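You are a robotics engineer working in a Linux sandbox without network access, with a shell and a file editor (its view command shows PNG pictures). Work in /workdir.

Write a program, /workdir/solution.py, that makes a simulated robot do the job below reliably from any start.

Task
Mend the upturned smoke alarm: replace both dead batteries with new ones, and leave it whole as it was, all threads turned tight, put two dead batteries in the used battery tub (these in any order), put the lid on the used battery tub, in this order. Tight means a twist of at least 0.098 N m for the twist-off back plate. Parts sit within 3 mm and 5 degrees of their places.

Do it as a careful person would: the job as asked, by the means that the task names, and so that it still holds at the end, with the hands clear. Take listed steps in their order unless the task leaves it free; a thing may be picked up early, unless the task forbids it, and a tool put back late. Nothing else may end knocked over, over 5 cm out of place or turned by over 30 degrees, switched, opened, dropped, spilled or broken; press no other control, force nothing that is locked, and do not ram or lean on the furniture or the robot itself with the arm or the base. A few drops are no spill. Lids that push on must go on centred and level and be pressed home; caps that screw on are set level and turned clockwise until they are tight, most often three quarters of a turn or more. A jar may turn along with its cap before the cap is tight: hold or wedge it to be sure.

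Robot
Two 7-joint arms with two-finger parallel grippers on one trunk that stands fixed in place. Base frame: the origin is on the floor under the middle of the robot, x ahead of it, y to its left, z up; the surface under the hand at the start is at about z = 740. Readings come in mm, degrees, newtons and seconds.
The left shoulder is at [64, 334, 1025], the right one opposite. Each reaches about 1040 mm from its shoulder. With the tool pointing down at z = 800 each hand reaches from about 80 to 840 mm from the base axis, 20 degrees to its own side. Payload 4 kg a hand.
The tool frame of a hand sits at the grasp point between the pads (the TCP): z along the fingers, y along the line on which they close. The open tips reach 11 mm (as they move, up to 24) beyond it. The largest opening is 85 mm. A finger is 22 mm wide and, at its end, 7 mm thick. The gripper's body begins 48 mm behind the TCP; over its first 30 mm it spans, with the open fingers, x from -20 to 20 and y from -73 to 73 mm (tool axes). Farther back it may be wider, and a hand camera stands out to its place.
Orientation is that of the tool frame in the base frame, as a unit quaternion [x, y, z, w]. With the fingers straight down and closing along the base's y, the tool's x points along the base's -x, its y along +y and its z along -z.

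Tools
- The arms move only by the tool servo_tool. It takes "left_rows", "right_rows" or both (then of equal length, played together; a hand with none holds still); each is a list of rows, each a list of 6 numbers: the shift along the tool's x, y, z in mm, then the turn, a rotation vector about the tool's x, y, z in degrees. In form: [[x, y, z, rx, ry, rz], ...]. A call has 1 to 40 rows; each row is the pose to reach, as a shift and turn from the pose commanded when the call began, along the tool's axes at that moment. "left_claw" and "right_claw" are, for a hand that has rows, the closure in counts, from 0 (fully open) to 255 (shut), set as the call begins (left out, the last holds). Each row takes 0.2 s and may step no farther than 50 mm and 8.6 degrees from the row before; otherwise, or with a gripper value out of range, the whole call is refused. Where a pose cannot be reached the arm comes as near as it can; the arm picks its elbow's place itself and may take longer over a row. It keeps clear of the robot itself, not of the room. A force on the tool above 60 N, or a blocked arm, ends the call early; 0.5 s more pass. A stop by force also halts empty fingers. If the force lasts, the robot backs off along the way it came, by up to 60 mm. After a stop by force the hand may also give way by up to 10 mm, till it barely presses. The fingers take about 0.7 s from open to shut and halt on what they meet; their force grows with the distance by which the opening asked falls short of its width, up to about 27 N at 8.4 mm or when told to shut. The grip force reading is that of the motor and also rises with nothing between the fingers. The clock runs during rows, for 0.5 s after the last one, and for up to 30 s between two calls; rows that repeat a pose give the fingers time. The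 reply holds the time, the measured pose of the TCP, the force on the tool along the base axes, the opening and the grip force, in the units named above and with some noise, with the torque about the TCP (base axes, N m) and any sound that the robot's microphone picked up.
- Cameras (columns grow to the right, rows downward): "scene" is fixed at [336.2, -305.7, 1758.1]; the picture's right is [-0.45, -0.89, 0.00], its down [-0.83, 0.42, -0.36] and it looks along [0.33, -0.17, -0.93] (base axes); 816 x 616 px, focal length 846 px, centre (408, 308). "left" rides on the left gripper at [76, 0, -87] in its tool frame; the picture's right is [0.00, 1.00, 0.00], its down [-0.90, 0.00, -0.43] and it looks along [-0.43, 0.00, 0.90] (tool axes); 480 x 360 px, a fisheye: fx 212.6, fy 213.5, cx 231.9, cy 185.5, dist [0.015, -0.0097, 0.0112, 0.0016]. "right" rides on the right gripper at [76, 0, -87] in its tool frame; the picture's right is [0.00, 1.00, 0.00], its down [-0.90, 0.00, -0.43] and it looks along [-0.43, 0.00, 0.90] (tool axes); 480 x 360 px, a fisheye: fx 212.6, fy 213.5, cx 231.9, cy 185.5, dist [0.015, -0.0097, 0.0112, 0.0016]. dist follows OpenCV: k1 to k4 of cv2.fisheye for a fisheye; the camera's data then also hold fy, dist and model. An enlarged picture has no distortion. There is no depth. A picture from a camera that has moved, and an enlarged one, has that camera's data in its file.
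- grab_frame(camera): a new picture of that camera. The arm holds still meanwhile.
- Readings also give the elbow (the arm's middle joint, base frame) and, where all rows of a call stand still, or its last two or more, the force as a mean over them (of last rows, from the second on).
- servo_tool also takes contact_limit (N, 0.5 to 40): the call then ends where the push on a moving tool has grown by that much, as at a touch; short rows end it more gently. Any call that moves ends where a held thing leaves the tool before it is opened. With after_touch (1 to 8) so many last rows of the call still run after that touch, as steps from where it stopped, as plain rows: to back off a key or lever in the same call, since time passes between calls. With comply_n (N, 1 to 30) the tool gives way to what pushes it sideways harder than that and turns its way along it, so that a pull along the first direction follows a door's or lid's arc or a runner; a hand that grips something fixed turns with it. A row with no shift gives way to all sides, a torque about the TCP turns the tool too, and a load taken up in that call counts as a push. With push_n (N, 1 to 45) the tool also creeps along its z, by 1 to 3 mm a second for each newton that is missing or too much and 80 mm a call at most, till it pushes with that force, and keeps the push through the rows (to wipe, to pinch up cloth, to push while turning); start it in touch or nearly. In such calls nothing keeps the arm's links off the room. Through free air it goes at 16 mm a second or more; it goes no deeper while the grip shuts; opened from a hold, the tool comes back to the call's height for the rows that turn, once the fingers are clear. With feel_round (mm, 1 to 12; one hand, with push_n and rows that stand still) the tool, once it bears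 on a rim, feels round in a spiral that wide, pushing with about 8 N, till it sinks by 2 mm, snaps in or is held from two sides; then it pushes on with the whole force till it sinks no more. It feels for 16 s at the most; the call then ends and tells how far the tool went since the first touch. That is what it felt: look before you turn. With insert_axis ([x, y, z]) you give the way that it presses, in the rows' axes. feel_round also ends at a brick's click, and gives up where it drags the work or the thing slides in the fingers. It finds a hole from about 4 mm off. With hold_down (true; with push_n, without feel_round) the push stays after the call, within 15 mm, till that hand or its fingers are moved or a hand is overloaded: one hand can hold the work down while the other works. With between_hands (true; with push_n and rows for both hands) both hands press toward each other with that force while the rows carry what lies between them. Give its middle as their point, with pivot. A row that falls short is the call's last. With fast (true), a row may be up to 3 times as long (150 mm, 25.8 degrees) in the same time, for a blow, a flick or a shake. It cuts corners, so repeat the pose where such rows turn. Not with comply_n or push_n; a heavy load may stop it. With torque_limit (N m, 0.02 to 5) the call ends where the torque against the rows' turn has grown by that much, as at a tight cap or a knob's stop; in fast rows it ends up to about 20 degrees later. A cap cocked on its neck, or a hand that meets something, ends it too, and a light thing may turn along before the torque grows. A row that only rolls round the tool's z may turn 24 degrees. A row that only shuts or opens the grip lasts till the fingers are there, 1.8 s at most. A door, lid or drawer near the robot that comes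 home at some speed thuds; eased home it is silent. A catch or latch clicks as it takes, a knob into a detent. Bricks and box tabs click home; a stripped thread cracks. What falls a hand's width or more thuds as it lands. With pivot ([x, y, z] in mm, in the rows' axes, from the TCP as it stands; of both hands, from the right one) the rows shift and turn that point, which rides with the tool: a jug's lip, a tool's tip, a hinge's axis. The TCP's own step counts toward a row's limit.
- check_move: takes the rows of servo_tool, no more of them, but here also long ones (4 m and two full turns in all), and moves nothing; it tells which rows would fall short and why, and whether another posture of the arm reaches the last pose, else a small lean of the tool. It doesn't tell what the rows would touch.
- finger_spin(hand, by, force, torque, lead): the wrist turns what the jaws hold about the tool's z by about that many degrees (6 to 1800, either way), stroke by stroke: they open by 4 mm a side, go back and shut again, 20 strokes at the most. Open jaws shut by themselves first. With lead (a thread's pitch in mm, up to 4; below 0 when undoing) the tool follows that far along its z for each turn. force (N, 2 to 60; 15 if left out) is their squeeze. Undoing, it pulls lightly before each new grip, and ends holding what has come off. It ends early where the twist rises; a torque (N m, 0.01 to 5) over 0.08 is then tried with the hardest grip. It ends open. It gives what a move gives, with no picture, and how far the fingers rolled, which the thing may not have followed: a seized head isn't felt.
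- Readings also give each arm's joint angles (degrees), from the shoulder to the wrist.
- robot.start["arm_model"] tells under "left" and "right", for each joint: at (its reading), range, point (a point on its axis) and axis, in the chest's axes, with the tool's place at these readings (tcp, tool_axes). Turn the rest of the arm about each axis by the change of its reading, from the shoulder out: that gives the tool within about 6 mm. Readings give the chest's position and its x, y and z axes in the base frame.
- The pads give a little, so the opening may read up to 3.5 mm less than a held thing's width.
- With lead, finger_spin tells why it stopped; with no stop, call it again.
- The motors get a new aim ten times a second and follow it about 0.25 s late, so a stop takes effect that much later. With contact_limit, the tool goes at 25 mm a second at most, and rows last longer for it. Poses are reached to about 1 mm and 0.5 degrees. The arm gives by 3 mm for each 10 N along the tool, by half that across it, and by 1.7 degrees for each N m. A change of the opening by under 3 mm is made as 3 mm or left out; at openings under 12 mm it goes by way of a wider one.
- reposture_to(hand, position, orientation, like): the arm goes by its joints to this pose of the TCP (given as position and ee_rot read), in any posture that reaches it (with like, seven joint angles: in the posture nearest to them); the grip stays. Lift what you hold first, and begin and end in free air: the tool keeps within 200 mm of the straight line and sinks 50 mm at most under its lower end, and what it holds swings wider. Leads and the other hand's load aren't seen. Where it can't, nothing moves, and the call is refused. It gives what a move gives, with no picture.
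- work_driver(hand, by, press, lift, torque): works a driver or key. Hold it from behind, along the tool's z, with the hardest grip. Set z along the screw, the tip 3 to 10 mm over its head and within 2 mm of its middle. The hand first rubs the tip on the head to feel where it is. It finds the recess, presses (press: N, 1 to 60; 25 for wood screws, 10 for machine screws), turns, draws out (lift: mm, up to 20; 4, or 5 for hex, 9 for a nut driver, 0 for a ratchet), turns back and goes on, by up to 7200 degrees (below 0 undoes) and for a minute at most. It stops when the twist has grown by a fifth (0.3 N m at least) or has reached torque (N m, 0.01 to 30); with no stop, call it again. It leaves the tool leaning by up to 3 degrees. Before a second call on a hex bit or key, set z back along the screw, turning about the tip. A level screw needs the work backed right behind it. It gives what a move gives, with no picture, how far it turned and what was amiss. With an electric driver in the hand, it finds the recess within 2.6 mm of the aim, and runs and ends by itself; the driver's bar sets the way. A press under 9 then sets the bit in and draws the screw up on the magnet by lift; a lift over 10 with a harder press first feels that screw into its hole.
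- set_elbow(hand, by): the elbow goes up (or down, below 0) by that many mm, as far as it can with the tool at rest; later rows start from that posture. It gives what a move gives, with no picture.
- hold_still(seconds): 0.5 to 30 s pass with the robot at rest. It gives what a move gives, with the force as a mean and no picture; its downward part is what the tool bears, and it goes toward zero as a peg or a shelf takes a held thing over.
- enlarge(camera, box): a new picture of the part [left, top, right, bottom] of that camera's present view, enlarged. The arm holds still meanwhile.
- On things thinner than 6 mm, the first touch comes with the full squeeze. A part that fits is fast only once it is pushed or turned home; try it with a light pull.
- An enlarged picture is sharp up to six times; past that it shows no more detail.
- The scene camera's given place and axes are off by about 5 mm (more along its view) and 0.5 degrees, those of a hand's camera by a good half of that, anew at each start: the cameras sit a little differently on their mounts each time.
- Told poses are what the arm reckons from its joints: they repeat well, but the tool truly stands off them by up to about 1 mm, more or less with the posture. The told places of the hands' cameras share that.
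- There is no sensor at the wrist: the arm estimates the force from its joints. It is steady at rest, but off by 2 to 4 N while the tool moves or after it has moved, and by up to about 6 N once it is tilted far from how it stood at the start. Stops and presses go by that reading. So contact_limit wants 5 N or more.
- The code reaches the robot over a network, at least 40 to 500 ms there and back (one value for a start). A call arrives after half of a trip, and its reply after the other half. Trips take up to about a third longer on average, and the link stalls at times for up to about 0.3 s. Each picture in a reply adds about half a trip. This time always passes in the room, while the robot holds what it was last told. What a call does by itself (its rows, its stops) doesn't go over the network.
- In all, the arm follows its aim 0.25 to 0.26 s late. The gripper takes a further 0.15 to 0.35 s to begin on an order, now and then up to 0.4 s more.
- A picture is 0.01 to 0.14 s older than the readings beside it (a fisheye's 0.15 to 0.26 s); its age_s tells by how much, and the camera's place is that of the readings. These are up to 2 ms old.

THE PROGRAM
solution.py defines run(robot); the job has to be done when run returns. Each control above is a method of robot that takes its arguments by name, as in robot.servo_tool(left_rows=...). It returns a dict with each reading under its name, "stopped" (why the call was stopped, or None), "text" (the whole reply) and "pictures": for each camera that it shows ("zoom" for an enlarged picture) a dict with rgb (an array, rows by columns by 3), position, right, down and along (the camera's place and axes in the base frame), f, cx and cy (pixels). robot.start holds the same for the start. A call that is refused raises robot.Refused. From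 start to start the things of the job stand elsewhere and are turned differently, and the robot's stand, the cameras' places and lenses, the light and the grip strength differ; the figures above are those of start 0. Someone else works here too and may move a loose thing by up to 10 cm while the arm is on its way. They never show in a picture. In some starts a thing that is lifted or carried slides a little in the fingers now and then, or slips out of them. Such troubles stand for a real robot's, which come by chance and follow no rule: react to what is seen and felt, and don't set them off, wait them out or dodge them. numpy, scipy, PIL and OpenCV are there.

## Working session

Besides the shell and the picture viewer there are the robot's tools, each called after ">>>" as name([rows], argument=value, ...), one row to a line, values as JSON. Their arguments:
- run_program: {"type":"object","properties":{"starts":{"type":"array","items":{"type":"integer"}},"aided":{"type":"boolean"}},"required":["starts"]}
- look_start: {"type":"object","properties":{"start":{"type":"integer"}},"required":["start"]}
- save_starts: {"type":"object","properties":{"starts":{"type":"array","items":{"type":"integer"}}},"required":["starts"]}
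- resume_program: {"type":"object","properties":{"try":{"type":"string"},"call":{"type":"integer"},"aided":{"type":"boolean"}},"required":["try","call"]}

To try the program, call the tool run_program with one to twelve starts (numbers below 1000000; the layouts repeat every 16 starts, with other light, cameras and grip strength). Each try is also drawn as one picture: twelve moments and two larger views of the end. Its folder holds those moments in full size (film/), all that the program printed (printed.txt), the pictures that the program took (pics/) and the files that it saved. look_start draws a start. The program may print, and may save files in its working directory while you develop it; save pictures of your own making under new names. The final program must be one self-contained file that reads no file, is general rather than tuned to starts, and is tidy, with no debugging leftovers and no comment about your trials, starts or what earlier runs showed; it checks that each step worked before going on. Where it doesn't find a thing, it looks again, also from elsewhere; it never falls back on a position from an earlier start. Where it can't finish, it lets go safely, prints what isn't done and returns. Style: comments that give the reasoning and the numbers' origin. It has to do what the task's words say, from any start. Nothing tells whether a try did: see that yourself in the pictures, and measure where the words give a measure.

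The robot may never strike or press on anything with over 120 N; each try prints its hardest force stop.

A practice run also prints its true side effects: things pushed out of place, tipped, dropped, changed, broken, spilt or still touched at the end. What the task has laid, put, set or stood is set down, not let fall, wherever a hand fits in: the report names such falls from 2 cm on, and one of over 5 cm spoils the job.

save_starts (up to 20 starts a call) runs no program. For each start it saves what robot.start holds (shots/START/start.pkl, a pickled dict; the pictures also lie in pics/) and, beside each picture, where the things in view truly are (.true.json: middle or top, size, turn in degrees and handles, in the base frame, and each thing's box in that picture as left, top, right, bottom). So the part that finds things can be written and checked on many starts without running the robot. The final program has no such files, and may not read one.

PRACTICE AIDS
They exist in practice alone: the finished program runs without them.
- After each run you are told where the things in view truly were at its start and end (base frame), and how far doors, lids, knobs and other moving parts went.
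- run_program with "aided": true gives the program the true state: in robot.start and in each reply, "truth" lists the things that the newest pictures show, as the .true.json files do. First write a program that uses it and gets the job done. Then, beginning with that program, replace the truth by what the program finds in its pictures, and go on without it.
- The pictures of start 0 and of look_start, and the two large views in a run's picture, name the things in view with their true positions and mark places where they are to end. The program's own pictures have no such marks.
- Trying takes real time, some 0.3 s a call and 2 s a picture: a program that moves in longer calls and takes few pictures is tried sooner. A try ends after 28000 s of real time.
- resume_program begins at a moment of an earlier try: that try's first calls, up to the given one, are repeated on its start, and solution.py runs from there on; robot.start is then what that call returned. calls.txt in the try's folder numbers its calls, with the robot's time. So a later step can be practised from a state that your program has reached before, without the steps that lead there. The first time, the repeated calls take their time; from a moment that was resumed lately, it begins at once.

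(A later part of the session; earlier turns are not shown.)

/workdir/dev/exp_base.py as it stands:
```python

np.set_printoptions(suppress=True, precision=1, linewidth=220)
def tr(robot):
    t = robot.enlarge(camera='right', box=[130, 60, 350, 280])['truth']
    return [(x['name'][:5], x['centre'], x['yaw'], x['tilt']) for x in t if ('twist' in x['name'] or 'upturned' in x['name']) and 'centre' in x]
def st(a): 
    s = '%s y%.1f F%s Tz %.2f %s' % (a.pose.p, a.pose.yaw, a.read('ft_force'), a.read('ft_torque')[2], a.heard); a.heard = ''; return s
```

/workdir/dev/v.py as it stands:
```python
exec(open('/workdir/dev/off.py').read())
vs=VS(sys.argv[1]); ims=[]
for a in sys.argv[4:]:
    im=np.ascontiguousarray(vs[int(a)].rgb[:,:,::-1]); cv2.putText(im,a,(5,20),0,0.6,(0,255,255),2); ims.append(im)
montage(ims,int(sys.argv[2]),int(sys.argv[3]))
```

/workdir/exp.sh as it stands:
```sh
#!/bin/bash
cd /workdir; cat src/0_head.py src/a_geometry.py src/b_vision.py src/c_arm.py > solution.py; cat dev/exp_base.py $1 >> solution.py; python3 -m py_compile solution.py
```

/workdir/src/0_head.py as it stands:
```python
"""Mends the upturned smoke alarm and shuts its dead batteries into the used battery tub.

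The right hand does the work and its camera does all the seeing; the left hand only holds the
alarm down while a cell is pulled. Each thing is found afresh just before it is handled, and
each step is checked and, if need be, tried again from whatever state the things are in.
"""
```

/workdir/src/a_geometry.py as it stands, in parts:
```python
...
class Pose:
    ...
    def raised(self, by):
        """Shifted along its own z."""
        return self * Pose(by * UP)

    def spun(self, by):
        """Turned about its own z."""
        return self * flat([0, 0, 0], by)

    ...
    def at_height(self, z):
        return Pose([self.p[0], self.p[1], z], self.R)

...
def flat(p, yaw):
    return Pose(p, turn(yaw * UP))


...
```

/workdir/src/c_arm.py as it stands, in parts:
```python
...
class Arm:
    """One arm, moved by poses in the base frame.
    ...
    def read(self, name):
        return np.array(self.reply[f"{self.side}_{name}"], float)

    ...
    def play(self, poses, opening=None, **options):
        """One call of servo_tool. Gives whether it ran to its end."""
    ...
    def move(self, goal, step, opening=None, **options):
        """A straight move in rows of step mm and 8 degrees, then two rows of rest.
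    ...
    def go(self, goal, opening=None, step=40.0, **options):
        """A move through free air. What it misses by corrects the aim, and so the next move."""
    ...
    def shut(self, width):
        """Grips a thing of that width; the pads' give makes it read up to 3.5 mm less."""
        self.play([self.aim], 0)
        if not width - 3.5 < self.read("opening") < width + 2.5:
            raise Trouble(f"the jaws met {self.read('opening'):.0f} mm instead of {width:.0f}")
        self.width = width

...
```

>>> resume_program(try="030_start75", call=193, aided=true)

```text
start 75: the program ran to its end; ended at 379 s after 43 calls; force stops 0; side effects: sv plate is still touched; picture: runs/032_start75/film.png
truly, at the start (base frame, mm): fresh battery middle [637.0, -640.0, 751.0], turned -61.0 degrees; fresh battery middle [678.0, -616.0, 751.0], turned 119.0 degrees; twist-off back plate middle [650.0, -420.0, 795.0], turned -90.0 degrees; used battery tub top [389.0, -260.0, 744.0], turned -139.0 degrees; used battery tub middle [389.0, -260.0, 758.0], turned -139.0 degrees; yellow terminal plug middle [546.0, -93.0, 756.0], turned -90.0 degrees; orange terminal plug middle [546.0, -41.0, 756.0], turned -90.0 degrees; white terminal plug middle [546.0, 11.0, 756.0], turned -90.0 degrees; red fuse carrier middle [604.0, -93.0, 756.0], turned -90.0 degrees; red fuse carrier middle [604.0, -41.0, 756.0], turned -90.0 degrees; blue terminal plug middle [546.0, 63.0, 756.0], turned -90.0 degrees; grey relay middle [604.0, 11.0, 758.0], turned -90.0 degrees; grey relay middle [604.0, 63.0, 758.0], turned -90.0 degrees; wing nut middle [662.0, -93.0, 755.0], turned -90.0 degrees; brass thumb nut middle [662.0, -41.0, 753.0], turned -90.0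 degrees; dark parts holder middle [645.0, -15.0, 748.0], turned -90.0 degrees
truly, at the end (base frame, mm): fresh battery middle [636.0, -420.0, 783.0], turned -92.0 degrees; fresh battery middle [665.0, -421.0, 783.0], turned -92.0 degrees; twist-off back plate middle [650.0, -420.0, 795.0], turned -108.0 degrees; dead battery middle [396.0, -266.0, 751.0], turned 40.0 degrees; dead battery middle [382.0, -251.0, 751.0], turned 41.0 degrees; used battery tub top [390.0, -261.0, 744.0], turned -140.0 degrees; used battery tub middle [390.0, -261.0, 758.0], turned -140.0 degrees; upturned smoke alarm middle [650.0, -420.0, 771.0], turned -92.0 degrees; green tub lid middle [591.0, -292.0, 745.0], turned -89.0 degrees; small clear tray middle [658.0, -627.0, 746.0], turned -61.0 degrees; battery leaflet middle [907.0, -386.0, 873.0], turned -92.0 degrees; blue terminal plug middle [546.0, 63.0, 756.0], turned -90.0 degrees; wing nut middle [662.0, -93.0, 755.0], turned -90.0 degrees; red fuse carrier middle [604.0, -93.0, 756.0], turned -90.0 degrees; white terminal plug middle [546.0, 11.0, 756.0], turned -90.0 degrees; yellow terminal plug middle [546.0, -93.0, 756.0], turned -90.0 degrees
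[ 650.  -419.2  819.5] y119.5 F[-1.2 -0.8  0.8] Tz 0.14  [('twist', [650.0, -420.0, 803.0], -60.0, 0), ('uptur', [651.0, -420.0, 771.0], -90.0, 0)]
[ 650.1 -419.2  818. ] y119.5 F[-1.2 -0.8  1.2] Tz -0.04 
[ 649.9 -419.4  817.1] y119.5 F[-1.4 -1.1  1.6] Tz -0.04 
[ 650.  -419.3  815.9] y119.5 F[-1.3 -1.2  1.5] Tz -0.02 
[ 650.  -419.5  814.9] y119.5 F[-1.4 -0.7  1.7] Tz -0.07 
[ 649.9 -419.5  813.8] y119.5 F[-1.2 -0.9  2. ] Tz -0.01 
[ 650.  -419.4  812.8] y119.5 F[-1.1 -0.7  1.7] Tz 0.05 
[ 650.1 -419.7  811.9] y119.5 F[-1.6 -0.6  1.8] Tz 0.07 heard: pop
[ 650.3 -419.7  811.8] y119.5 F[-1.7 -0.4  4.1] Tz 0.08 
[ 650.3 -419.6  811.7] y119.5 F[-2.1 -0.6  5.9] Tz 0.08 
[ 650.3 -419.7  811.7] y119.5 F[-2.1 -0.4  5.8] Tz 0.07 
[ 650.4 -419.7  811.7] y119.5 F[-2.7 -0.3  7.2] Tz 0.08 
[ 650.5 -419.7  811.7] y119.5 F[-3.1 -0.3  8.8] Tz 0.07 
[ 650.7 -419.6  811.6] y119.5 F[-3.6 -0.2 10.4] Tz 0.06 
[ 650.7 -419.6  811.6] y119.4 F[-4.4 -0.1 12. ] Tz 0.03 
[ 650.8 -419.6  811.6] y119.4 F[-5.2  0.1 13.6] Tz 0.04 
[ 650.8 -419.6  811.5] y119.4 F[-5.6  0.1 15. ] Tz 0.05 
[ 650.8 -419.7  811.5] y119.4 F[-6.2  0.2 16.5] Tz 0.05 
[ 650.8 -419.7  811.5] y119.4 F[-6.9  0.4 18.1] Tz 0.05 
[ 650.8 -419.7  811.5] y119.4 F[-7.4  0.5 19.6] Tz 0.05 
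[ 650.8 -419.8  811.5] y119.4 F[-8.   0.4 21.2] Tz 0.04 
[ 650.8 -419.8  811.5] y119.4 F[-8.7  0.5 22.8] Tz 0.04 
[ 650.8 -419.9  811.4] y119.4 F[-9.3  0.8 24.2] Tz 0.05 
[('twist', [651.0, -420.0, 795.0], -60.0, 0), ('uptur', [651.0, -420.0, 771.0], -90.0, 0)]
[ 650.8 -419.9  811.6] y119.5 F[-1.8 -0.3  4.5] Tz 0.07 
 tight [ 649.3 -420.1  811.3] y70.9 F[-6.   0.2  3.9] Tz 1.17  [('twist', [650.0, -420.0, 795.0], -108.0, 0), ('uptur', [650.0, -420.0, 771.0], -92.0, 0)]
```

```bash
cd /workdir && cat > dev/eC.py <<'E'
def lock(a, robot):
    for i in range(60):
        a.move(a.aim.spun(-3), 5.0)
        if a.read('ft_torque')[2] > 0.5: break
    print('   tight', st(a), tr(robot))
def run(robot):
    a = Arm(robot, 'right'); top = a.aim
    for yaw in YAWS:
        a.go(flat(top.p, yaw)); print('YAW', yaw, st(a), tr(robot))
        for i in range(12):
            a.move(a.aim.raised(-1), 2.0)
            if a.heard: print('   ', st(a))
            if a.read('ft_force')[2] > 4: break
        print('   down', st(a), tr(robot))
        lock(a, robot)
        a.move(flat(a.aim.p, 126), 5.0); a.move(a.aim.raised(7), 2.0); t = tr(robot); print('   up', st(a), t)
        if t[1][1][2] > 773: print('alarm follows'); return
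YAWS = [123, 121, 120.3, 119.5, 118, 125, 119.5]
E
./exp.sh dev/eC.py
```

```text
(no output)
```

>>> resume_program(try="030_start75", call=193, aided=true)

```text
start 75: the program ran to its end; ended at 448 s after 110 calls; force stops 0; side effects: sv plate is still touched; picture: runs/033_start75/film.png
truly, at the start (base frame, mm): fresh battery middle [637.0, -640.0, 751.0], turned -61.0 degrees; fresh battery middle [678.0, -616.0, 751.0], turned 119.0 degrees; twist-off back plate middle [650.0, -420.0, 795.0], turned -90.0 degrees; used battery tub top [389.0, -260.0, 744.0], turned -139.0 degrees; used battery tub middle [389.0, -260.0, 758.0], turned -139.0 degrees; yellow terminal plug middle [546.0, -93.0, 756.0], turned -90.0 degrees; orange terminal plug middle [546.0, -41.0, 756.0], turned -90.0 degrees; white terminal plug middle [546.0, 11.0, 756.0], turned -90.0 degrees; red fuse carrier middle [604.0, -93.0, 756.0], turned -90.0 degrees; red fuse carrier middle [604.0, -41.0, 756.0], turned -90.0 degrees; blue terminal plug middle [546.0, 63.0, 756.0], turned -90.0 degrees; grey relay middle [604.0, 11.0, 758.0], turned -90.0 degrees; grey relay middle [604.0, 63.0, 758.0], turned -90.0 degrees; wing nut middle [662.0, -93.0, 755.0], turned -90.0 degrees; brass thumb nut middle [662.0, -41.0, 753.0], turned -90.0 degrees; dark parts holder middle [645.0, -15.0, 748.0], turned -90.0 degrees
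truly, at the end (base frame, mm): fresh battery middle [636.0, -422.0, 791.0], turned -89.0 degrees; fresh battery middle [666.0, -421.0, 791.0], turned -89.0 degrees; twist-off back plate middle [651.0, -421.0, 803.0], turned -53.0 degrees; dead battery middle [396.0, -266.0, 751.0], turned 40.0 degrees; dead battery middle [382.0, -251.0, 751.0], turned 41.0 degrees; used battery tub top [390.0, -261.0, 744.0], turned -140.0 degrees; used battery tub middle [390.0, -261.0, 758.0], turned -140.0 degrees; upturned smoke alarm middle [651.0, -421.0, 779.0], turned -89.0 degrees; green tub lid middle [591.0, -292.0, 745.0], turned -89.0 degrees; small clear tray middle [658.0, -627.0, 746.0], turned -61.0 degrees; battery leaflet middle [907.0, -386.0, 873.0], turned -92.0 degrees; blue terminal plug middle [546.0, 63.0, 756.0], turned -90.0 degrees; wing nut middle [662.0, -93.0, 755.0], turned -90.0 degrees; red fuse carrier middle [604.0, -93.0, 756.0], turned -90.0 degrees; white terminal plug middle [546.0, 11.0, 756.0], turned -90.0 degrees; yellow terminal plug middle [546.0, -93.0, 756.0], turned -90.0 degrees
0, -420.0, 803.0], -57.0, 0), ('uptur', [651.0, -420.0, 771.0], -90.0, 0)]
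    [ 650.7 -419.6  811.9] y123.2 F[-1.2 -0.7  1.7] Tz 0.06 heard: pop
   down [ 650.7 -419.6  811.7] y123.2 F[-1.7 -0.6  5.8] Tz 0.06  [('twist', [651.0, -420.0, 795.0], -57.0, 0), ('uptur', [651.0, -420.0, 771.0], -90.0, 0)]
   tight [ 649.5 -419.5  811.1] y74.5 F[-4.4 -1.2  7.1] Tz 1.06  [('twist', [650.0, -420.0, 795.0], -104.0, 0), ('uptur', [650.0, -420.0, 771.0], -92.0, 0)]
   up [ 649.9 -419.7  814.7] y125.6 F[-1.8 -0.3 -0.7] Tz -0.46  [('twist', [651.0, -420.0, 799.0], -54.0, 0), ('uptur', [650.0, -420.0, 772.0], -88.0, 2)]
YAW 121 [ 649.9 -419.7  819.5] y121.3 F[ 0.2 -2.1  0. ] Tz 0.02  [('twist', [651.0, -420.0, 803.0], -58.0, 0), ('uptur', [649.0, -420.0, 771.0], -89.0, 0)]
   down [ 649.9 -419.7  811.4] y121.3 F[-0.6 -2.1  4.8] Tz -0.14  [('twist', [651.0, -420.0, 795.0], -58.0, 0), ('uptur', [651.0, -420.0, 771.0], -90.0, 0)]
   tight [ 649.5 -419.2  811.1] y87.4 F[-1.8 -2.6  6. ] Tz 1.32  [('twist', [650.0, -420.0, 795.0], -92.0, 0), ('uptur', [650.0, -420.0, 771.0], -92.0, 0)]
   up [ 649.8 -419.4  816.9] y125.7 F[-1.1 -0.6  0.7] Tz 0.05  [('twist', [651.0, -420.0, 801.0], -54.0, 0), ('uptur', [650.0, -420.0, 771.0], -89.0, 0)]
YAW 120.3 [ 650.3 -418.7  819.1] y120.4 F[-0.1  0.8  1. ] Tz -0.02  [('twist', [651.0, -419.0, 803.0], -59.0, 0), ('uptur', [650.0, -420.0, 771.0], -89.0, 0)]
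   down [ 650.  -419.2  811.3] y120.4 F[-1.2  0.2  5.2] Tz 0.03  [('twist', [651.0, -420.0, 795.0], -59.0, 0), ('uptur', [651.0, -420.0, 771.0], -90.0, 0)]
   tight [ 649.5 -418.9  810.9] y86.4 F[-1.6 -0.6  5.4] Tz 1.16  [('twist', [650.0, -420.0, 795.0], -92.0, 0), ('uptur', [650.0, -420.0, 771.0], -92.0, 0)]
   up [ 650.  -418.7  816.7] y125.7 F[ 1.2 -1.2  0.9] Tz -0.10  [('twist', [651.0, -420.0, 801.0], -53.0, 0), ('uptur', [651.0, -420.0, 771.0], -90.0, 0)]
YAW 119.5 [ 649.8 -418.8  819.2] y119.3 F[ 1.1 -0.7  1.1] Tz 0.00  [('twist', [651.0, -420.0, 804.0], -60.0, 0), ('uptur', [651.0, -420.0, 771.0], -90.0, 0)]
   down [ 649.8 -418.9  813.8] y119.3 F[ 0.6 -0.6  4.3] Tz 0.10  [('twist', [651.0, -420.0, 798.0], -60.0, 0), ('uptur', [651.0, -420.0, 772.0], -90.0, 1)]
   tight [ 651.6 -417.2  814. ] y109.2 F[1.7 2.1 3.9] Tz 0.91  [('twist', [653.0, -418.0, 798.0], -70.0, 1), ('uptur', [650.0, -420.0, 772.0], -92.0, 1)]
   up [ 649.7 -419.3  819.1] y126.0 F[ 0.3 -1.8 -0.4] Tz -0.10  [('twist', [651.0, -421.0, 803.0], -53.0, 0), ('uptur', [651.0, -421.0, 779.0], -89.0, 0)]
alarm follows
```

```bash
cd /workdir && sed -n '248,275p;305,335p' runs/030_start75/log.txt | cut -c1-190; echo; grep -h "heard: snap" runs/0{25,26,30}_start*/log.txt | grep -v "op 5" | awk '{print}' | sed 's/(right hand).*heard/ FEEL/' | cut -c7-110
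```

```text
      #131 t231 r [ 635.8 -639.2  787.7] y119.2 F [-0.6 -1.5  1.5] Tz 0.0 op 26.7 {'contact_limit': 10}  
> feel [ 636.2 -638.8  769.9] y118.9 l[0. 0.] 2.00
      #132 t233 r [ 636.4 -638.7  770.3] y119.2 F [-0.6 -1.5  1.8] Tz 0.11 op 26.7 {'contact_limit': 6}  
<  feel 0.36
      #133 t234 r [ 636.4 -638.7  770.3] y119.2 F [-0.6 -1.5  1.8] Tz 0.11 op 14.1 {'right_claw': 255}  
   held [  0.1   0.  -19.8] y180.0 l[ 0.  -0.1]  TRUE d=[-0.7  1.3 -0.5] dy=0.2 tilt 0
> carry [ 636.9 -420.2  802.2] y-89.7 l[-0.  3.]
      #134 t236 r [ 636.  -638.6  849.4] y119.2 F [-1.7 -0.7  1.2] Tz -0.11 op 14.1   
      #135 t239 r [ 638.  -420.7  849.7] y90.2 F [-1.9 -0.7  0. ] Tz -0.03 op 14.1   
      #136 t241 r [ 638.1 -420.2  822.2] y90.2 F [-1.8 -1.3  0.8] Tz 0.08 op 14.1 {'contact_limit': 10}  
      #137 view 32
    fit open alarm 1 [ 650.6 -420.2  789.8] y-89.9 l[0. 0.] q0.71  TRUE d=[-0.4  0.8 18.8] dy=-0.9 tilt 0
      #138 t242 r [ 638.3 -420.2  820. ] y90.2 F [-1.6 -0.9  0.7] Tz 0.12 op 14.1   
> lower [ 636.  -420.2  782.3] y-89.9 l[-0.  3.] 8
> feel [ 636.6 -420.3  794.1] y90.1 l[-0.1  3. ] 16
      #139 t244 r [ 637.  -420.1  802.5] y90.2 F [-1.8 -1.3  2.3] Tz -0.03 op 14.1 {'contact_limit': 6} (right hand): the force on the tool changed by as muc heard: snap
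<  feel 8.42
<  lower 0.42
> press
<  press True
> put_down 17.00
      #140 t246 r [ 637.  -420.1  802.5] y90.2 F [-2.4 -1.6  1.9] Tz -0.03 op 14.1   
      #141 t247 r [ 637.1 -420.1  802.6] y90.3 F [ 0.1 -1.3  0.9] Tz -0.09 op 16.8 {'right_claw': 203}  
      #142 t248 r [ 637.  -420.1  802.5] y90.2 F [ 0.2 -1.2  0.9] Tz -0.09 op 16.8   
      #143 t249 r [ 638.2 -420.   822. ] y90.2 F [-0.3 -0.8  1.8] Tz 0.05 op 16.8   
      #144 t251 r [ 638.3 -420.4  848.9] y90.2 F [-0.4 -1.9  1.8] Tz -0.11 op 16.8   
> bay_is_filled 0
> inspect open alarm [ 649.9 -419.7  789.8] y-89.6 l[0. 0.] 
   held [ -0.2   0.  -20.8] y0.0 l[0. 0.]  TRUE d=[ 1.3  0.3 -2.6] dy=-0.5 tilt 0
> carry [ 663.3 -419.4  802.2] y-90.4 l[-0. -3.]
      #160 t275 r [ 678.2 -615.3  849.1] y118.5 F [-1.  -1.2  1.3] Tz -0.02 op 14.1   
      #161 t280 r [ 662.5 -419.2  849. ] y-90.7 F [ 0.3 -2.8  2. ] Tz 0.1 op 14.1   
      #162 t280 r [ 662.4 -419.4  848.6] y-90.8 F [ 0.4 -2.7  1.9] Tz 0.07 op 14.1   
      #163 t283 r [ 662.5 -419.4  823.3] y-90.3 F [-0.1 -1.6  1.5] Tz 0.13 op 14.1 {'contact_limit': 10}  
      #164 view 38
    fit open alarm 1 [ 650.6 -419.5  789.8] y-90.1 l[0. 0.] q0.71  TRUE d=[-0.4  0.5 18.8] dy=-0.1 tilt 0
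      #165 t284 r [ 663.  -419.8  820.7] y-90.3 F [-0.6 -1.3  1.4] Tz 0.14 op 14.1   
> lower [ 665.2 -419.5  782.3] y-90.1 l[-0. -3.] 8
> feel [ 664.5 -419.6  795. ] y-90.1 l[-0. -3.] 16
      #166 t286 r [ 664.6 -419.4  803.1] y-90.0 F [-0.9 -2.4  2.4] Tz -0.01 op 14.1 {'contact_limit': 6} (right hand): the force on the tool changed by as muc 
<  feel 8.07
<  lower 0.09
> press
      #167 t287 r [ 664.6 -419.3  803. ] y-90.0 F [-0.9 -2.1  4. ] Tz -0.01 op 14.1   
      #168 t288 r [ 664.7 -419.3  802.9] y-89.9 F [-2.1 -2.3  7.1] Tz 0.01 op 14.1   
      #169 t290 r [ 664.8 -419.3  802.9] y-89.9 F [-2.7 -2.3  8.7] Tz 0.03 op 14.1   
      #170 t291 r [ 664.5 -419.5  802.2] y-89.9 F [-4.4 -2.1 11.1] Tz 0.07 op 14.1   heard: snap
<  press True
> put_down 17.00
      #171 t292 r [ 664.4 -419.4  802.3] y-90.0 F [-0.9 -1.9  2.3] Tz 0.02 op 14.1   
      #172 t294 r [ 664.1 -419.5  802.2] y-90.0 F [-2.1 -2.4  1.9] Tz 0.04 op 16.8 {'right_claw': 203}  
      #173 t294 r [ 664.2 -419.4  802.2] y-90.0 F [-2.2 -2.4  1.7] Tz 0.04 op 16.8   
      #174 t296 r [ 663.  -419.5  822.1] y-90.0 F [-1.2 -1.6  1.2] Tz -0.04 op 16.8   
      #175 t297 r [ 663.5 -419.6  848.7] y-90.0 F [-0.4 -0.9  2. ] Tz -0.02 op 16.8   
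> bay_is_filled 1
> inspect open alarm [ 649.7 -419.3  789.8] y-90.4 l[0. 0.] 
      #176 t302 r [ 651.6 -340.9  849. ] y112.8 F [-2.1 -1.5 -0.4] Tz -0.03 op 44.7 {'right_claw': 120}  
      #177 t304 r [ 650.  -329.1  849.7] y89.7 F [-0.7 -1.   1.1] Tz -0.09 op 44.7 {'right_claw': 120}  
      #178 view 39

#138 t262 r [ 687.6 -419.2  802.3] y90.6 F [-3.3  1.1 15.7] Tz 0.04 op 14.0   heard: snap
#171 t318 r [ 715.1 -418.   802.7] y-89.5 F [-5.4  0.3 13.3] Tz -0.11 op 14.0   heard: snap
#133 t220 r [ 636.5 -421.6  802.2] y90.7 F [ 0.5 -0.7  2.7] Tz -0.08 op 14.0 {'contact_limit': 6}  FEEL:
#165 t263 r [ 664.5 -420.   801.8] y-88.7 F [-2.5  0.8 11.5] Tz -0.04 op 14.0   heard: snap
#139 t289 r [ 637.  -470.6  802.3] y90.6 F [-1.4 -0.5 14.9] Tz 0.28 op 14.0   heard: snap
#171 t350 r [ 664.3 -469.3  802. ] y-89.4 F [-2.4 -1.6 14. ] Tz 0.07 op 14.0   heard: snap
#134 t221 r [ 637.  -420.   802.9] y90.5 F [0.6 1.2 1.7] Tz 0.18 op 14.1 {'contact_limit': 6}  FEEL: sna
#167 t266 r [ 664.8 -419.8  801.8] y-89.7 F [-4.1  1.5 12.9] Tz 0.1 op 14.1   heard: snap
#135 t229 r [ 636.5 -420.   802.5] y90.9 F [-1.5 -0.5  2. ] Tz 0.19 op 14.1 {'contact_limit': 6}  FEEL: 
#161 t264 r [ 663.4 -418.9  803.1] y89.2 F [-1.6 -0.5  0.5] Tz 0.12 op 14.1 {'contact_limit': 6}  FEEL: 
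#142 t235 r [ 637.2 -419.6  801.7] y91.0 F [-2.4  1.6 15. ] Tz 0.12 op 14.1   heard: snap
#170 t281 r [ 663.5 -419.   801.8] y90.6 F [ 1.9 -0.8 -1.1] Tz 0.15 op 14.1 {'contact_limit': 6}   FEEL:
#136 t241 r [ 686.8 -421.4  802.8] y90.5 F [ 0.8 -0.6  1.4] Tz 0.15 op 13.9 {'contact_limit': 6}  FEEL: 
#168 t294 r [ 714.6 -420.4  801.7] y90.3 F [-3.3 -0.1 12. ] Tz -0.08 op 13.9   heard: snap
#139 t244 r [ 638.2 -421.6  802.3] y90.5 F [-5.9  0.7 15.4] Tz -0.1 op 14.1   heard: snap
#171 t292 r [ 665.  -419.7  802.3] y-90.2 F [-3.8 -0.4 11.6] Tz 0.12 op 14.1   heard: snap
#137 t275 r [ 687.6 -420.5  801.9] y90.8 F [-4.   1.3 10.8] Tz 0.06 op 14.1   heard: snap
#164 t324 r [ 714.6 -420.4  802.1] y-89.4 F [-1.3 -1.   1. ] Tz 0.07 op 14.1 {'contact_limit': 6}  FEEL:
#134 t237 r [ 637.  -420.1  802.6] y90.9 F [-0.5  0.6 -1.2] Tz 0.17 op 14.0 {'contact_limit': 6}  FEEL: 
#162 t284 r [ 663.4 -420.3  802.9] y90.0 F [0.6 0.1 0.8] Tz 0.15 op 14.0 {'contact_limit': 6}  FEEL: sna
#142 t290 r [ 736.4 -469.8  800.9] y90.6 F [-1.4 -1.3 12. ] Tz -0.01 op 14.0   heard: snap
#167 t332 r [ 763.  -469.2  801.8] y91.2 F [-1.  -0.9  0.7] Tz 0.05 op 14.0 {'contact_limit': 6}   FEEL:
#135 t240 r [ 636.5 -421.6  802. ] y90.5 F [ 3.5 -0.3  2.5] Tz 0.21 op 14.0 {'contact_limit': 6}  FEEL: 
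#168 t290 r [ 663.9 -420.5  801.6] y-89.4 F [-5.7 -2.8 14.6] Tz 0.15 op 14.0   heard: snap
#137 t264 r [ 638.4 -420.4  803. ] y90.3 F [-5.9  0.  11.1] Tz 0.11 op 14.1   heard: snap
#169 t318 r [ 665.3 -420.   802.7] y-90.0 F [-5.8 -3.1 12.5] Tz 0.18 op 14.1   heard: snap
#132 t255 r [ 637.2 -421.7  802.4] y90.6 F [-1.9 -2.  -1.4] Tz 0.01 op 13.9 {'contact_limit': 6}  FEEL: 
#163 t307 r [ 664.7 -419.5  802.2] y-89.4 F [-4.   0.7 10.2] Tz 0.2 op 13.9   heard: snap
#142 t232 r [ 687.5 -421.6  801.8] y-89.4 F [-4.2 -0.6 10.7] Tz -0.13 op 14.1   heard: snap
#220 t338 r [ 714.1 -420.6  802.5] y89.5 F [-1.9  0.1  1.2] Tz -0.09 op 14.1 {'contact_limit': 6}   FEEL
#132 t217 r [ 637.2 -421.2  802.2] y90.8 F [ 1.5 -0.9  2.2] Tz 0.1 op 14.0 {'contact_limit': 6}  FEEL: s
#163 t266 r [ 665.2 -420.1  802.2] y90.8 F [-1.2  0.2 10.4] Tz 0.02 op 14.0   heard: snap
#136 t221 r [ 637.1 -421.6  801.7] y90.6 F [-1.6  0.3  0.3] Tz 0.05 op 14.0 {'contact_limit': 6}  FEEL: 
#162 t255 r [ 664.  -421.3  802.6] y91.0 F [-0.1 -0.8  2.2] Tz -0.01 op 14.0 {'contact_limit': 6}  FEEL:
#134 t228 r [ 637.1 -419.5  802.7] y90.8 F [-1.7  1.   0.7] Tz 0.12 op 14.0 {'contact_limit': 6}  FEEL: 
#168 t280 r [ 665.2 -420.2  801.3] y90.5 F [-6.2  0.2 13.9] Tz 0.18 op 14.0   heard: snap
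#134 t220 r [ 637.  -471.1  802.5] y90.5 F [-0.2  0.6  2.3] Tz 0.1 op 13.9 {'contact_limit': 6}  FEEL: s
#165 t266 r [ 664.4 -469.6  802. ] y-88.9 F [-3.4  0.  13.7] Tz 0.1 op 13.9   heard: snap
#140 t248 r [ 637.7 -421.3  802.6] y90.8 F [-1.8  0.1 11.2] Tz 0.11 op 14.0   heard: snap
#170 t295 r [ 665.  -418.5  802.1] y-89.4 F [-3.3 -0.8 12.2] Tz 0.18 op 14.0   heard: snap
#143 t288 r [ 637.7 -420.4  801.8] y90.6 F [-2.9  0.8 17.1] Tz 0.04 op 14.1   heard: snap
#169 t334 r [ 663.3 -418.3  803.1] y90.4 F [ 0.5 -0.8  2.6] Tz -0.06 op 14.1 {'contact_limit': 6}  FEEL:
#139 t240 r [ 636.5 -470.7  802.4] y90.8 F [1.4 1.5 1. ] Tz 0.32 op 14.0 {'contact_limit': 6}  FEEL: sna
#165 t281 r [ 663.2 -470.   801.7] y-88.5 F [1.3 0.6 0.5] Tz 0.1 op 14.0 {'contact_limit': 6}   FEEL: sn
#139 t244 r [ 637.  -420.1  802.5] y90.2 F [-1.8 -1.3  2.3] Tz -0.03 op 14.1 {'contact_limit': 6}  FEEL:
#170 t291 r [ 664.5 -419.5  802.2] y-89.9 F [-4.4 -2.1 11.1] Tz 0.07 op 14.1   heard: snap
#137 t279 r [ 636.9 -420.5  802.9] y90.9 F [-0.4 -1.3  2. ] Tz -0.04 op 13.9 {'contact_limit': 6}  FEEL:
#163 t325 r [ 664.2 -419.   802.6] y90.6 F [-1.3  0.   1.9] Tz -0.02 op 13.9 {'contact_limit': 6}  FEEL:
#135 t240 r [ 638.  -420.5  804. ] y90.5 F [-2.1 -0.1  1.8] Tz -0.1 op 14.0 {'contact_limit': 6}  FEEL: 
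#160 t277 r [ 663.6 -419.9  803.2] y90.5 F [-2.2  0.6  1.7] Tz 0.21 op 14.0 {'contact_limit': 6}  FEEL: 
#135 t281 r [ 686.4 -421.2  803. ] y91.0 F [0.3 0.9 2.2] Tz -0.1 op 14.0 {'contact_limit': 6}  FEEL: sna
#169 t346 r [ 714.4 -420.1  803.3] y90.2 F [-5.8 -0.2 14.8] Tz -0.13 op 14.0   heard: snap
```

```bash
cd /workdir && sed -n '288,305p' runs/030_start75/log.txt | cut -c1-190; cat > dev/eD.py <<'E'
def cells(robot):
    t = robot.enlarge(camera='right', box=[130, 60, 350, 280])['truth']
    return [(x['centre'], x['yaw'], x['tilt']) for x in t if 'fresh' in x['name'] and 'centre' in x]
def run(robot):
    a = Arm(robot, 'right'); top = a.aim
    for i in range(12):
        a.move(a.aim.raised(-1), 2.0)
        if a.heard: print('   ', st(a))
        if a.read('ft_force')[2] > 4: break
    print('   down', st(a), tr(robot))
    a.move(flat(a.aim.p, 126), 5.0); a.move(a.aim.raised(7), 2.0); print('   up', st(a), tr(robot))
    a.go(a.aim.at_height(850)); a.go(flat([510, -420, 850], 180)); a.go(flat([510, -420, 763], 180), step=10.); a.play([a.aim]*3, 63); a.go(flat([510, -420, 850], 180))
    for x in (636, 665):
        a.go(flat([x, -420, 850], 90), 0); print(cells(robot)); a.go(flat([x, -420, 820], 90), 0)
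        for i in range(25):
            a.move(a.aim.raised(-1.5), 2.0)
            if a.heard or a.read('ft_force')[2] > 3: print(x, st(a))
            if a.read('ft_force')[2] > 20: break
        a.go(flat([x, -420, 850], 90), 0)
E
./exp.sh dev/eD.py
```

```text
<  inspect ( [ 678.4 -617.4  746.2] y121.4 l[0. 0.])
    fit new battery 1 [ 678.3 -616.6  746.2] y118.5 l[0. 0.] q0.67  TRUE d=[ 0.3 -0.6 -4.8] dy=-0.5 tilt 0
      #151 t260 r [ 569.3 -576.8  849.4] y121.4 F [-0.2  0.3 -0.2] Tz -0.05 op 44.7   
      #152 t261 r [ 569.2 -576.8  849.3] y121.4 F [-0.2  0.2 -0.3] Tz -0.05 op 44.7 {'contact_limit': 10}  
      #153 view 36
      #154 t263 r [ 678.5 -617.4  849.2] y118.6 F [-0.8 -1.8  1.8] Tz 0.12 op 26.1 {'right_claw': 176}  
      #155 view 37
    fit new battery 3 [ 678.6 -616.   748.4] y118.4 l[-2.7 -1.5] q0.65  TRUE d=[ 0.6 -0.  -2.6] dy=-0.6 tilt 0
<  locate [ 678.6 -616.   748.4] y118.4 l[-2.7 -1.5]
> take_cell new battery [ 678.6 -616.   748.4] y118.4 l[-2.7 -1.5] [ 664.3 -419.4  782.3] y-90.4 l[0. 0.]
> grip new battery [ 678.6 -616.   748.4] y118.4 l[-2.7 -1.5] [ 664.3 -419.4  782.3] y-90.4 l[0. 0.]
      #156 t266 r [ 677.7 -613.8  849. ] y118.5 F [-0.3 -1.5  0.5] Tz -0.17 op 26.1 {'right_claw': 176}  
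      #157 t269 r [ 677.5 -614.5  786. ] y118.5 F [-0.8 -0.6  1.8] Tz 0.08 op 26.1 {'contact_limit': 10}  
> feel [ 678.1 -615.1  767.8] y118.4 l[-2.7 -1.5] 2.00
      #158 t272 r [ 678.4 -615.3  769.5] y118.5 F [-1.7  0.5  3.8] Tz 0.04 op 26.1 {'contact_limit': 6}  
<  feel 1.67
      #159 t273 r [ 678.6 -614.6  769.1] y118.5 F [-1.3  0.4  4.1] Tz 0.18 op 14.1 {'right_claw': 255}  
   held [ -0.2   0.  -20.8] y0.0 l[0. 0.]  TRUE d=[ 1.3  0.3 -2.6] dy=-0.5 tilt 0
```

>>> resume_program(try="030_start75", call=193, aided=true)

```text
start 75: the program ran to its end; ended at 394 s after 52 calls; force stops 0; side effects: none; picture: runs/034_start75/film.png
truly, at the start (base frame, mm): fresh battery middle [637.0, -640.0, 751.0], turned -61.0 degrees; fresh battery middle [678.0, -616.0, 751.0], turned 119.0 degrees; twist-off back plate middle [650.0, -420.0, 795.0], turned -90.0 degrees; used battery tub top [389.0, -260.0, 744.0], turned -139.0 degrees; used battery tub middle [389.0, -260.0, 758.0], turned -139.0 degrees; yellow terminal plug middle [546.0, -93.0, 756.0], turned -90.0 degrees; orange terminal plug middle [546.0, -41.0, 756.0], turned -90.0 degrees; white terminal plug middle [546.0, 11.0, 756.0], turned -90.0 degrees; red fuse carrier middle [604.0, -93.0, 756.0], turned -90.0 degrees; red fuse carrier middle [604.0, -41.0, 756.0], turned -90.0 degrees; blue terminal plug middle [546.0, 63.0, 756.0], turned -90.0 degrees; grey relay middle [604.0, 11.0, 758.0], turned -90.0 degrees; grey relay middle [604.0, 63.0, 758.0], turned -90.0 degrees; wing nut middle [662.0, -93.0, 755.0], turned -90.0 degrees; brass thumb nut middle [662.0, -41.0, 753.0], turned -90.0 degrees; dark parts holder middle [645.0, -15.0, 748.0], turned -90.0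 degrees
truly, at the end (base frame, mm): fresh battery middle [636.0, -421.0, 783.0], turned -90.0 degrees; fresh battery middle [665.0, -421.0, 783.0], turned -90.0 degrees; twist-off back plate middle [511.0, -420.0, 744.0], turned 0.0 degrees; dead battery middle [396.0, -266.0, 751.0], turned 40.0 degrees; dead battery middle [382.0, -251.0, 751.0], turned 41.0 degrees; used battery tub top [390.0, -261.0, 744.0], turned -140.0 degrees; used battery tub middle [390.0, -261.0, 758.0], turned -140.0 degrees; upturned smoke alarm middle [650.0, -420.0, 771.0], turned -90.0 degrees; green tub lid middle [591.0, -292.0, 745.0], turned -89.0 degrees; small clear tray middle [658.0, -627.0, 746.0], turned -61.0 degrees; battery leaflet middle [907.0, -386.0, 873.0], turned -92.0 degrees; blue terminal plug middle [546.0, 63.0, 756.0], turned -90.0 degrees; white terminal plug middle [546.0, 11.0, 756.0], turned -90.0 degrees; wing nut middle [662.0, -93.0, 755.0], turned -90.0 degrees; red fuse carrier middle [604.0, -93.0, 756.0], turned -90.0 degrees; orange terminal plug middle [546.0, -41.0, 756.0], turned -90.0 degrees
    [ 650.  -419.5  811.9] y119.5 F[-0.7 -1.3  1. ] Tz 0.04 heard: pop
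   down [ 650.2 -419.5  811.7] y119.5 F[-1.3 -1.4  5. ] Tz 0.04  [('twist', [651.0, -420.0, 795.0], -60.0, 0), ('uptur', [651.0, -420.0, 771.0], -89.0, 0)]
   up [ 649.9 -419.5  817.3] y126.3 F[ 0.8 -1.9  0.5] Tz -0.07  [('twist', [650.0, -420.0, 801.0], -54.0, 0), ('uptur', [650.0, -420.0, 771.0], -89.0, 0)]
[([635.0, -421.0, 783.0], -89.0, 2), ([665.0, -420.0, 783.0], -89.0, 1)]
636 [ 635.6 -420.   813.6] y89.8 F[-1.7 -0.3  3.2] Tz 0.15 
636 [ 635.6 -420.   813.5] y89.8 F[-2.3 -0.2  5.3] Tz 0.16 
636 [ 635.7 -420.   813.5] y89.8 F[-3.3  0.   8.4] Tz 0.16 
636 [ 635.9 -420.2  813.3] y89.8 F[-4.   0.   9.9] Tz 0.15 
636 [ 636.  -420.1  813.3] y89.8 F[-5.2  0.2 13.1] Tz 0.13 
636 [ 636.2 -420.1  813.2] y89.8 F[-5.7  0.3 14.5] Tz 0.13 
636 [ 636.3 -420.1  813.2] y89.8 F[-6.2  0.3 16.1] Tz 0.11 
636 [ 636.5 -419.8  813.2] y89.7 F[-7.5  0.6 19.2] Tz 0.08 
636 [ 636.6 -419.8  813.2] y89.7 F[-8.1  0.7 20.8] Tz 0.05 
[([635.0, -421.0, 783.0], -90.0, 2), ([664.0, -420.0, 783.0], -90.0, 10)]
665 [ 665.9 -419.7  813.3] y89.9 F[-1.5 -0.6  5.3] Tz -0.02 
665 [ 665.9 -419.8  813.3] y89.8 F[-1.6  0.1  6.6] Tz -0.04 
665 [ 666.2 -419.9  813.3] y89.8 F[-2.3  0.1  9.3] Tz 0.00 
665 [ 666.1 -419.9  813.3] y89.8 F[-1.7 -0.3 10.3] Tz 0.04 
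665 [ 666.6 -419.9  813.3] y89.8 F[-2.9 -0.3 13.2] Tz 0.04 
665 [ 666.7 -419.9  813.3] y89.8 F[-3.4 -0.2 14.6] Tz 0.04 heard: snap
665 [ 666.8 -419.9  813.2] y89.8 F[-4.6  0.  17.5] Tz 0.03 
665 [ 666.9 -420.   813.2] y89.8 F[-5.2  0.2 19.1] Tz 0.04 
665 [ 666.9 -420.   813.2] y89.8 F[-6.4  0.3 22. ] Tz 0.04
```

```bash
cd /workdir && cat > dev/eE.py <<'E'
def cells(robot):
    t = robot.enlarge(camera='right', box=[130, 60, 350, 280])['truth']
    return [(x['centre'], x['yaw'], x['tilt']) for x in t if 'fresh' in x['name'] and 'centre' in x]
def run(robot):
    a = Arm(robot, 'right')
    for x, y in ((636, -420), (665, -420), (665, -400), (665, -440), (665, -420)):
        a.go(flat([x, y, 850], -90), 0); print(cells(robot)); a.go(flat([x, y, 820], -90), 0)
        if y != -420: continue
        for i in range(25):
            a.move(a.aim.raised(-1.5), 2.0)
            if a.heard or a.read('ft_force')[2] > 3: print(x, st(a))
            if a.read('ft_force')[2] > 22: break
        a.go(flat([x, -420, 850], -90), 0)
    a.go(flat([510.5, -419.7, 850], 180), 63); a.go(flat([510.5, -419.7, 761], 180), step=10.); a.shut(54); a.go(flat([510, -420, 830], 180), step=10.)
    a.go(flat([650, -419.3, 830], 120)); a.go(flat([650, -419.3, 819.5], 120), step=5.)
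    for i in range(12):
        a.move(a.aim.raised(-1), 2.0)
        if a.heard: print('   ', st(a))
        if a.read('ft_force')[2] > 4: break
    print('   down', st(a), tr(robot))
    for i in range(60):
        a.move(a.aim.spun(-3), 5.0)
        if a.read('ft_torque')[2] > 0.5: break
    print('   tight', st(a), tr(robot))
E
./exp.sh dev/eE.py
```

```text
(no output)
```

>>> resume_program(try="030_start75", call=175, aided=true)

```text
start 75: the program ran to its end; ended at 399 s after 87 calls; force stops 0; side effects: sv plate is still touched; picture: runs/035_start75/film.png
truly, at the start (base frame, mm): fresh battery middle [637.0, -640.0, 751.0], turned -61.0 degrees; fresh battery middle [678.0, -616.0, 751.0], turned 119.0 degrees; twist-off back plate middle [650.0, -420.0, 795.0], turned -90.0 degrees; used battery tub top [389.0, -260.0, 744.0], turned -139.0 degrees; used battery tub middle [389.0, -260.0, 758.0], turned -139.0 degrees; yellow terminal plug middle [546.0, -93.0, 756.0], turned -90.0 degrees; orange terminal plug middle [546.0, -41.0, 756.0], turned -90.0 degrees; white terminal plug middle [546.0, 11.0, 756.0], turned -90.0 degrees; red fuse carrier middle [604.0, -93.0, 756.0], turned -90.0 degrees; red fuse carrier middle [604.0, -41.0, 756.0], turned -90.0 degrees; blue terminal plug middle [546.0, 63.0, 756.0], turned -90.0 degrees; grey relay middle [604.0, 11.0, 758.0], turned -90.0 degrees; grey relay middle [604.0, 63.0, 758.0], turned -90.0 degrees; wing nut middle [662.0, -93.0, 755.0], turned -90.0 degrees; brass thumb nut middle [662.0, -41.0, 753.0], turned -90.0 degrees; dark parts holder middle [645.0, -15.0, 748.0], turned -90.0 degrees
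truly, at the end (base frame, mm): fresh battery middle [636.0, -420.0, 783.0], turned -92.0 degrees; fresh battery middle [665.0, -421.0, 783.0], turned -92.0 degrees; twist-off back plate middle [650.0, -420.0, 795.0], turned -93.0 degrees; dead battery middle [396.0, -266.0, 751.0], turned 40.0 degrees; dead battery middle [382.0, -251.0, 751.0], turned 41.0 degrees; used battery tub top [390.0, -261.0, 744.0], turned -140.0 degrees; used battery tub middle [390.0, -261.0, 758.0], turned -140.0 degrees; upturned smoke alarm middle [650.0, -420.0, 771.0], turned -92.0 degrees; green tub lid middle [591.0, -292.0, 745.0], turned -89.0 degrees; small clear tray middle [658.0, -627.0, 746.0], turned -61.0 degrees; battery leaflet middle [907.0, -386.0, 873.0], turned -92.0 degrees; blue terminal plug middle [546.0, 63.0, 756.0], turned -90.0 degrees; wing nut middle [662.0, -93.0, 755.0], turned -90.0 degrees; red fuse carrier middle [604.0, -93.0, 756.0], turned -90.0 degrees; white terminal plug middle [546.0, 11.0, 756.0], turned -90.0 degrees; yellow terminal plug middle [546.0, -93.0, 756.0], turned -90.0 degrees
[([636.0, -421.0, 783.0], -90.0, 2), ([666.0, -421.0, 784.0], -90.0, 5)]
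636 [ 636.1 -420.5  814. ] y-90.0 F[-0.1 -0.2  3.4] Tz 0.08 
636 [ 636.2 -420.5  813.8] y-90.0 F[-1.6  0.   7. ] Tz 0.10 
636 [ 636.1 -420.4  813.7] y-90.0 F[-1.2 -0.5  8.2] Tz 0.09 
636 [ 636.2 -420.5  813.7] y-90.0 F[-2.9  0.  10.2] Tz 0.09 
636 [ 636.  -420.4  813.6] y-90.0 F[-4.1  0.1 13.4] Tz 0.08 
636 [ 635.9 -420.3  813.6] y-90.0 F[-3.6 -0.3 14.5] Tz 0.07 
636 [ 635.9 -420.4  813.5] y-90.0 F[-6.   0.4 18.2] Tz 0.06 
636 [ 635.9 -420.4  813.4] y-90.0 F[-5.4 -0.2 19.1] Tz 0.07 
636 [ 635.9 -420.4  813.4] y-90.0 F[-7.9  0.5 22.9] Tz 0.07 
[([635.0, -421.0, 783.0], -90.0, 2), ([665.0, -421.0, 784.0], -90.0, 5)]
665 [ 665.5 -420.2  814.5] y-90.0 F[-2.1 -1.   3.7] Tz 0.17 
665 [ 665.4 -420.1  814.6] y-90.0 F[-2.  -1.6  6.4] Tz 0.08 
665 [ 665.7 -420.2  814.6] y-90.0 F[-3.1 -1.4  8. ] Tz 0.17 
665 [ 665.7 -420.2  814.4] y-90.0 F[-3.2 -1.4  9. ] Tz 0.13 
665 [ 665.8 -420.2  814.4] y-90.0 F[-4.3 -1.2 11.9] Tz 0.12 
665 [ 665.8 -420.2  814.4] y-90.2 F[-5.  -1.1 13.6] Tz 0.11 
665 [ 665.9 -420.1  814.3] y-90.2 F[-6.1 -1.  16.1] Tz 0.10 
665 [ 665.9 -420.1  814.1] y-90.2 F[-6.8 -1.  17.6] Tz 0.07 
665 [ 666.1 -420.1  813.9] y-90.2 F[-8.  -0.9 20.7] Tz 0.06 
665 [ 666.2 -420.   813.8] y-90.2 F[-8.5 -0.9 22.3] Tz 0.07 
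[([636.0, -421.0, 783.0], -90.0, 2), ([666.0, -421.0, 783.0], -90.0, 0)]
[([636.0, -421.0, 783.0], -90.0, 2), ([666.0, -421.0, 783.0], -90.0, 0)]
[([636.0, -421.0, 783.0], -90.0, 2), ([666.0, -421.0, 783.0], -90.0, 0)]
665 [ 665.  -420.2  818.9] y-90.0 F[-0.4 -1.4  2.9] Tz 0.04 heard: pop
665 [ 665.2 -420.3  813.6] y-90.0 F[-0.3 -1.3  4.9] Tz -0.01 
665 [ 665.4 -420.3  813.5] y-90.0 F[-0.8 -1.2  6.8] Tz 0.00 
665 [ 666.2 -420.4  813.4] y-90.0 F[-1.2 -1.   9.5] Tz -0.01 
665 [ 666.2 -420.4  813.4] y-90.0 F[-1.2 -1.4 10.9] Tz -0.01 
665 [ 666.2 -420.4  813.3] y-90.0 F[-2.2 -1.4 13.7] Tz -0.01 
665 [ 666.2 -420.4  813.3] y-90.0 F[-1.9 -0.7 14.9] Tz -0.02 heard: snap
665 [ 666.2 -420.4  813.2] y-90.1 F[-3.9 -1.2 18. ] Tz -0.03 
665 [ 666.2 -420.4  813.2] y-90.0 F[-3.7 -0.4 19.3] Tz -0.04 
665 [ 666.3 -420.4  813.1] y-90.2 F[-5.9 -0.9 22.5] Tz -0.04 
   down [ 650.1 -419.4  811.8] y119.7 F[-1.  -1.5  5.8] Tz -0.08  [('twist', [651.0, -420.0, 795.0], -60.0, 0), ('uptur', [651.0, -420.0, 771.0], -90.0, 0)]
   tight [ 649.5 -419.7  811.4] y86.1 F[-4.  -1.5  6. ] Tz 1.14  [('twist', [650.0, -420.0, 795.0], -93.0, 0), ('uptur', [650.0, -420.0, 771.0], -92.0, 0)]
```

```bash
cd /workdir && grep -n "DROPPED\|TROUBLE\|fit back\|view\|inspect" runs/029_start73/log.txt | tail -62 | head -24 | cut -c1-170; grep -n -B8 -A3 "slipped" runs/030_start77/log.txt | head -30 | cut -c1-170
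```

```text
341:      #186 view 43
342:    fit back plate 2 [ 510.4 -420.5  744.2] y0.0 l[-0.2  0.4] q0.96  TRUE d=[-0.6 -0.5  0.2] dy=0.0 tilt 0
364:      #200 view 44
365:DROPPED twist-off 77 ([565.0, -421.0, 771.0], 37)
368:> inspect back plate [ 572.5 -420.8  759.7] y-0.5 l[0. 0.] 
370:      #202 view 45
371:<  inspect ( [ 565.7 -422.1  762.8] y177.8 l[ -0. -30.])
372:    fit back plate 1 [ 565.2 -422.2  762.5] y178.7 l[ -0. -30.] q0.31  TRUE d=[ 0.2 -1.2 -8.5] dy=179.7 tilt 37
374:      #204 view 46
375:    fit back plate 2 [ 564.5 -422.3  761.3] y-1.1 l[  0.3 -29.7] q0.38  TRUE d=[-0.5 -1.3 -9.7] dy=-0.1 tilt 37
376:<  locate TROUBLE the pictures of the back plate don't agree
377:<  fetch TROUBLE the pictures of the back plate don't agree
381:> inspect back plate [ 565.2 -422.2  762.5] y-1.3 l[ -0. -30.] 
383:      #206 view 47
384:<  inspect ( [ 565.9 -422.3  759.7] y177.8 l[ -0. -30.])
385:    fit back plate 1 [ 565.5 -422.3  759.5] y178.9 l[ -0. -30.] q0.52  TRUE d=[  0.5  -1.3 -11.5] dy=179.9 tilt 37
387:      #208 view 48
388:    fit back plate 2 [ 565.9 -422.2  763.7] y-0.8 l[  1.2 -29.3] q0.36  TRUE d=[ 0.9 -1.2 -7.3] dy=0.2 tilt 37
389:<  locate TROUBLE the pictures of the back plate don't agree
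390:<  fetch TROUBLE the pictures of the back plate don't agree
394:> inspect back plate [ 565.5 -422.3  759.5] y-1.1 l[ -0. -30.] 
396:      #210 view 49
397:<  inspect ( [ 566.1 -422.4  759.7] y177.8 l[ -0. -30.])
398:    fit back plate 1 [ 565.7 -422.2  759.5] y178.9 l[ -0. -30.] q0.51  TRUE d=[  0.7  -1.2 -11.5] dy=179.9 tilt 37
66-      #41 view 16
67-    fit rim 1 [ 651.1 -420.   790.4] y-89.8 l[0. 0.] q0.49  TRUE d=[ 1.1  0.  19.4] dy=-0.8 tilt 0
68-    fit rim 1 [ 651.5 -420.5  796.6] y-89.8 l[0. 0.] q0.33  TRUE d=[ 1.5 -0.5 25.6] dy=-0.8 tilt 0
69-> lay_aside
70-> carry [ 511.6 -420.2  770. ] y-0.0 l[0. 0.]
71-      #42 t72 r [ 651.8 -420.2  830.1] y125.0 F [-0.8  0.5  0.1] Tz -0.11 op 54.1   
72-      #43 t75 r [ 651.3 -420.4  829.8] y-179.9 F [-1.2 -0.1  0.3] Tz -0.18 op 54.1   
73-      #44 t77 r [ 511.4 -420.1  830.1] y-179.9 F [0.2 0.5 1.1] Tz -0.06 op 34.5  (right hand): the held thing left the tool; the comma 
74:<  carry TROUBLE it slipped out of the fingers
75:<  lay_aside TROUBLE it slipped out of the fingers
76:<  take_plate_off TROUBLE it slipped out of the fingers
77-> withdraw
78-      #45 t78 r [ 511.4 -419.8  850.1] y-179.9 F [-1.8  0.5 -0.6] Tz 0.01 op 0.0   
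79-> plate_is_off
```

```bash
cd /workdir && python3 dev/v.py 029_start73 4 330 45 46 47 48 && cp v.png v1.png; grep -n "DROPPED" runs/029_start7[012]/log.txt; for s in 70 71; do n=$(grep -n "DROPPED" runs/029_start$s/log.txt | tail -1 | cut -d: -f1); tail -n +$n runs/029_start$s/log.txt | grep -m6 "view\|> inspect"; done
```

```text
runs/029_start70/log.txt:131:DROPPED twist-off 45 ([655.0, -421.0, 798.0], 0)
runs/029_start70/log.txt:208:DROPPED twist-off 88 ([590.0, -414.0, 744.0], 0)
runs/029_start70/log.txt:313:DROPPED twist-off 71 ([606.0, -421.0, 764.0], 26)
runs/029_start70/log.txt:465:DROPPED twist-off 58 ([639.0, -422.0, 782.0], 62)
runs/029_start71/log.txt:131:DROPPED twist-off 45 ([604.0, -420.0, 798.0], 0)
runs/029_start71/log.txt:208:DROPPED twist-off 94 ([544.0, -421.0, 744.0], 0)
runs/029_start71/log.txt:285:DROPPED twist-off 55 ([591.0, -419.0, 783.0], 66)
runs/029_start72/log.txt:131:DROPPED twist-off 81 ([555.0, -419.0, 763.0], 26)
runs/029_start72/log.txt:250:DROPPED twist-off 70 ([552.0, -419.0, 763.0], 25)
runs/029_start72/log.txt:382:DROPPED twist-off 60 ([522.0, -428.0, 744.0], 180)
runs/029_start72/log.txt:461:DROPPED twist-off 63 ([569.0, -420.0, 769.0], 142)
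> inspect back plate [ 640.9 -420.1  759.4] y-0.0 l[0. 0.] 
      #247 view 53
> inspect back plate [ 725.9 -420.1  759.4] y-0.0 l[0. 0.] 
      #249 view 54
      #251 view 55
> inspect back plate [ 683.4 -346.5  759.4] y-0.0 l[0. 0.] 
> inspect back plate [ 594.9 -420.9  759.8] y-0.2 l[0. 0.] 
      #158 view 36
      #160 view 37
      #162 view 38
> inspect back plate [ 679.9 -420.9  759.8] y-0.2 l[0. 0.] 
      #164 view 39
```

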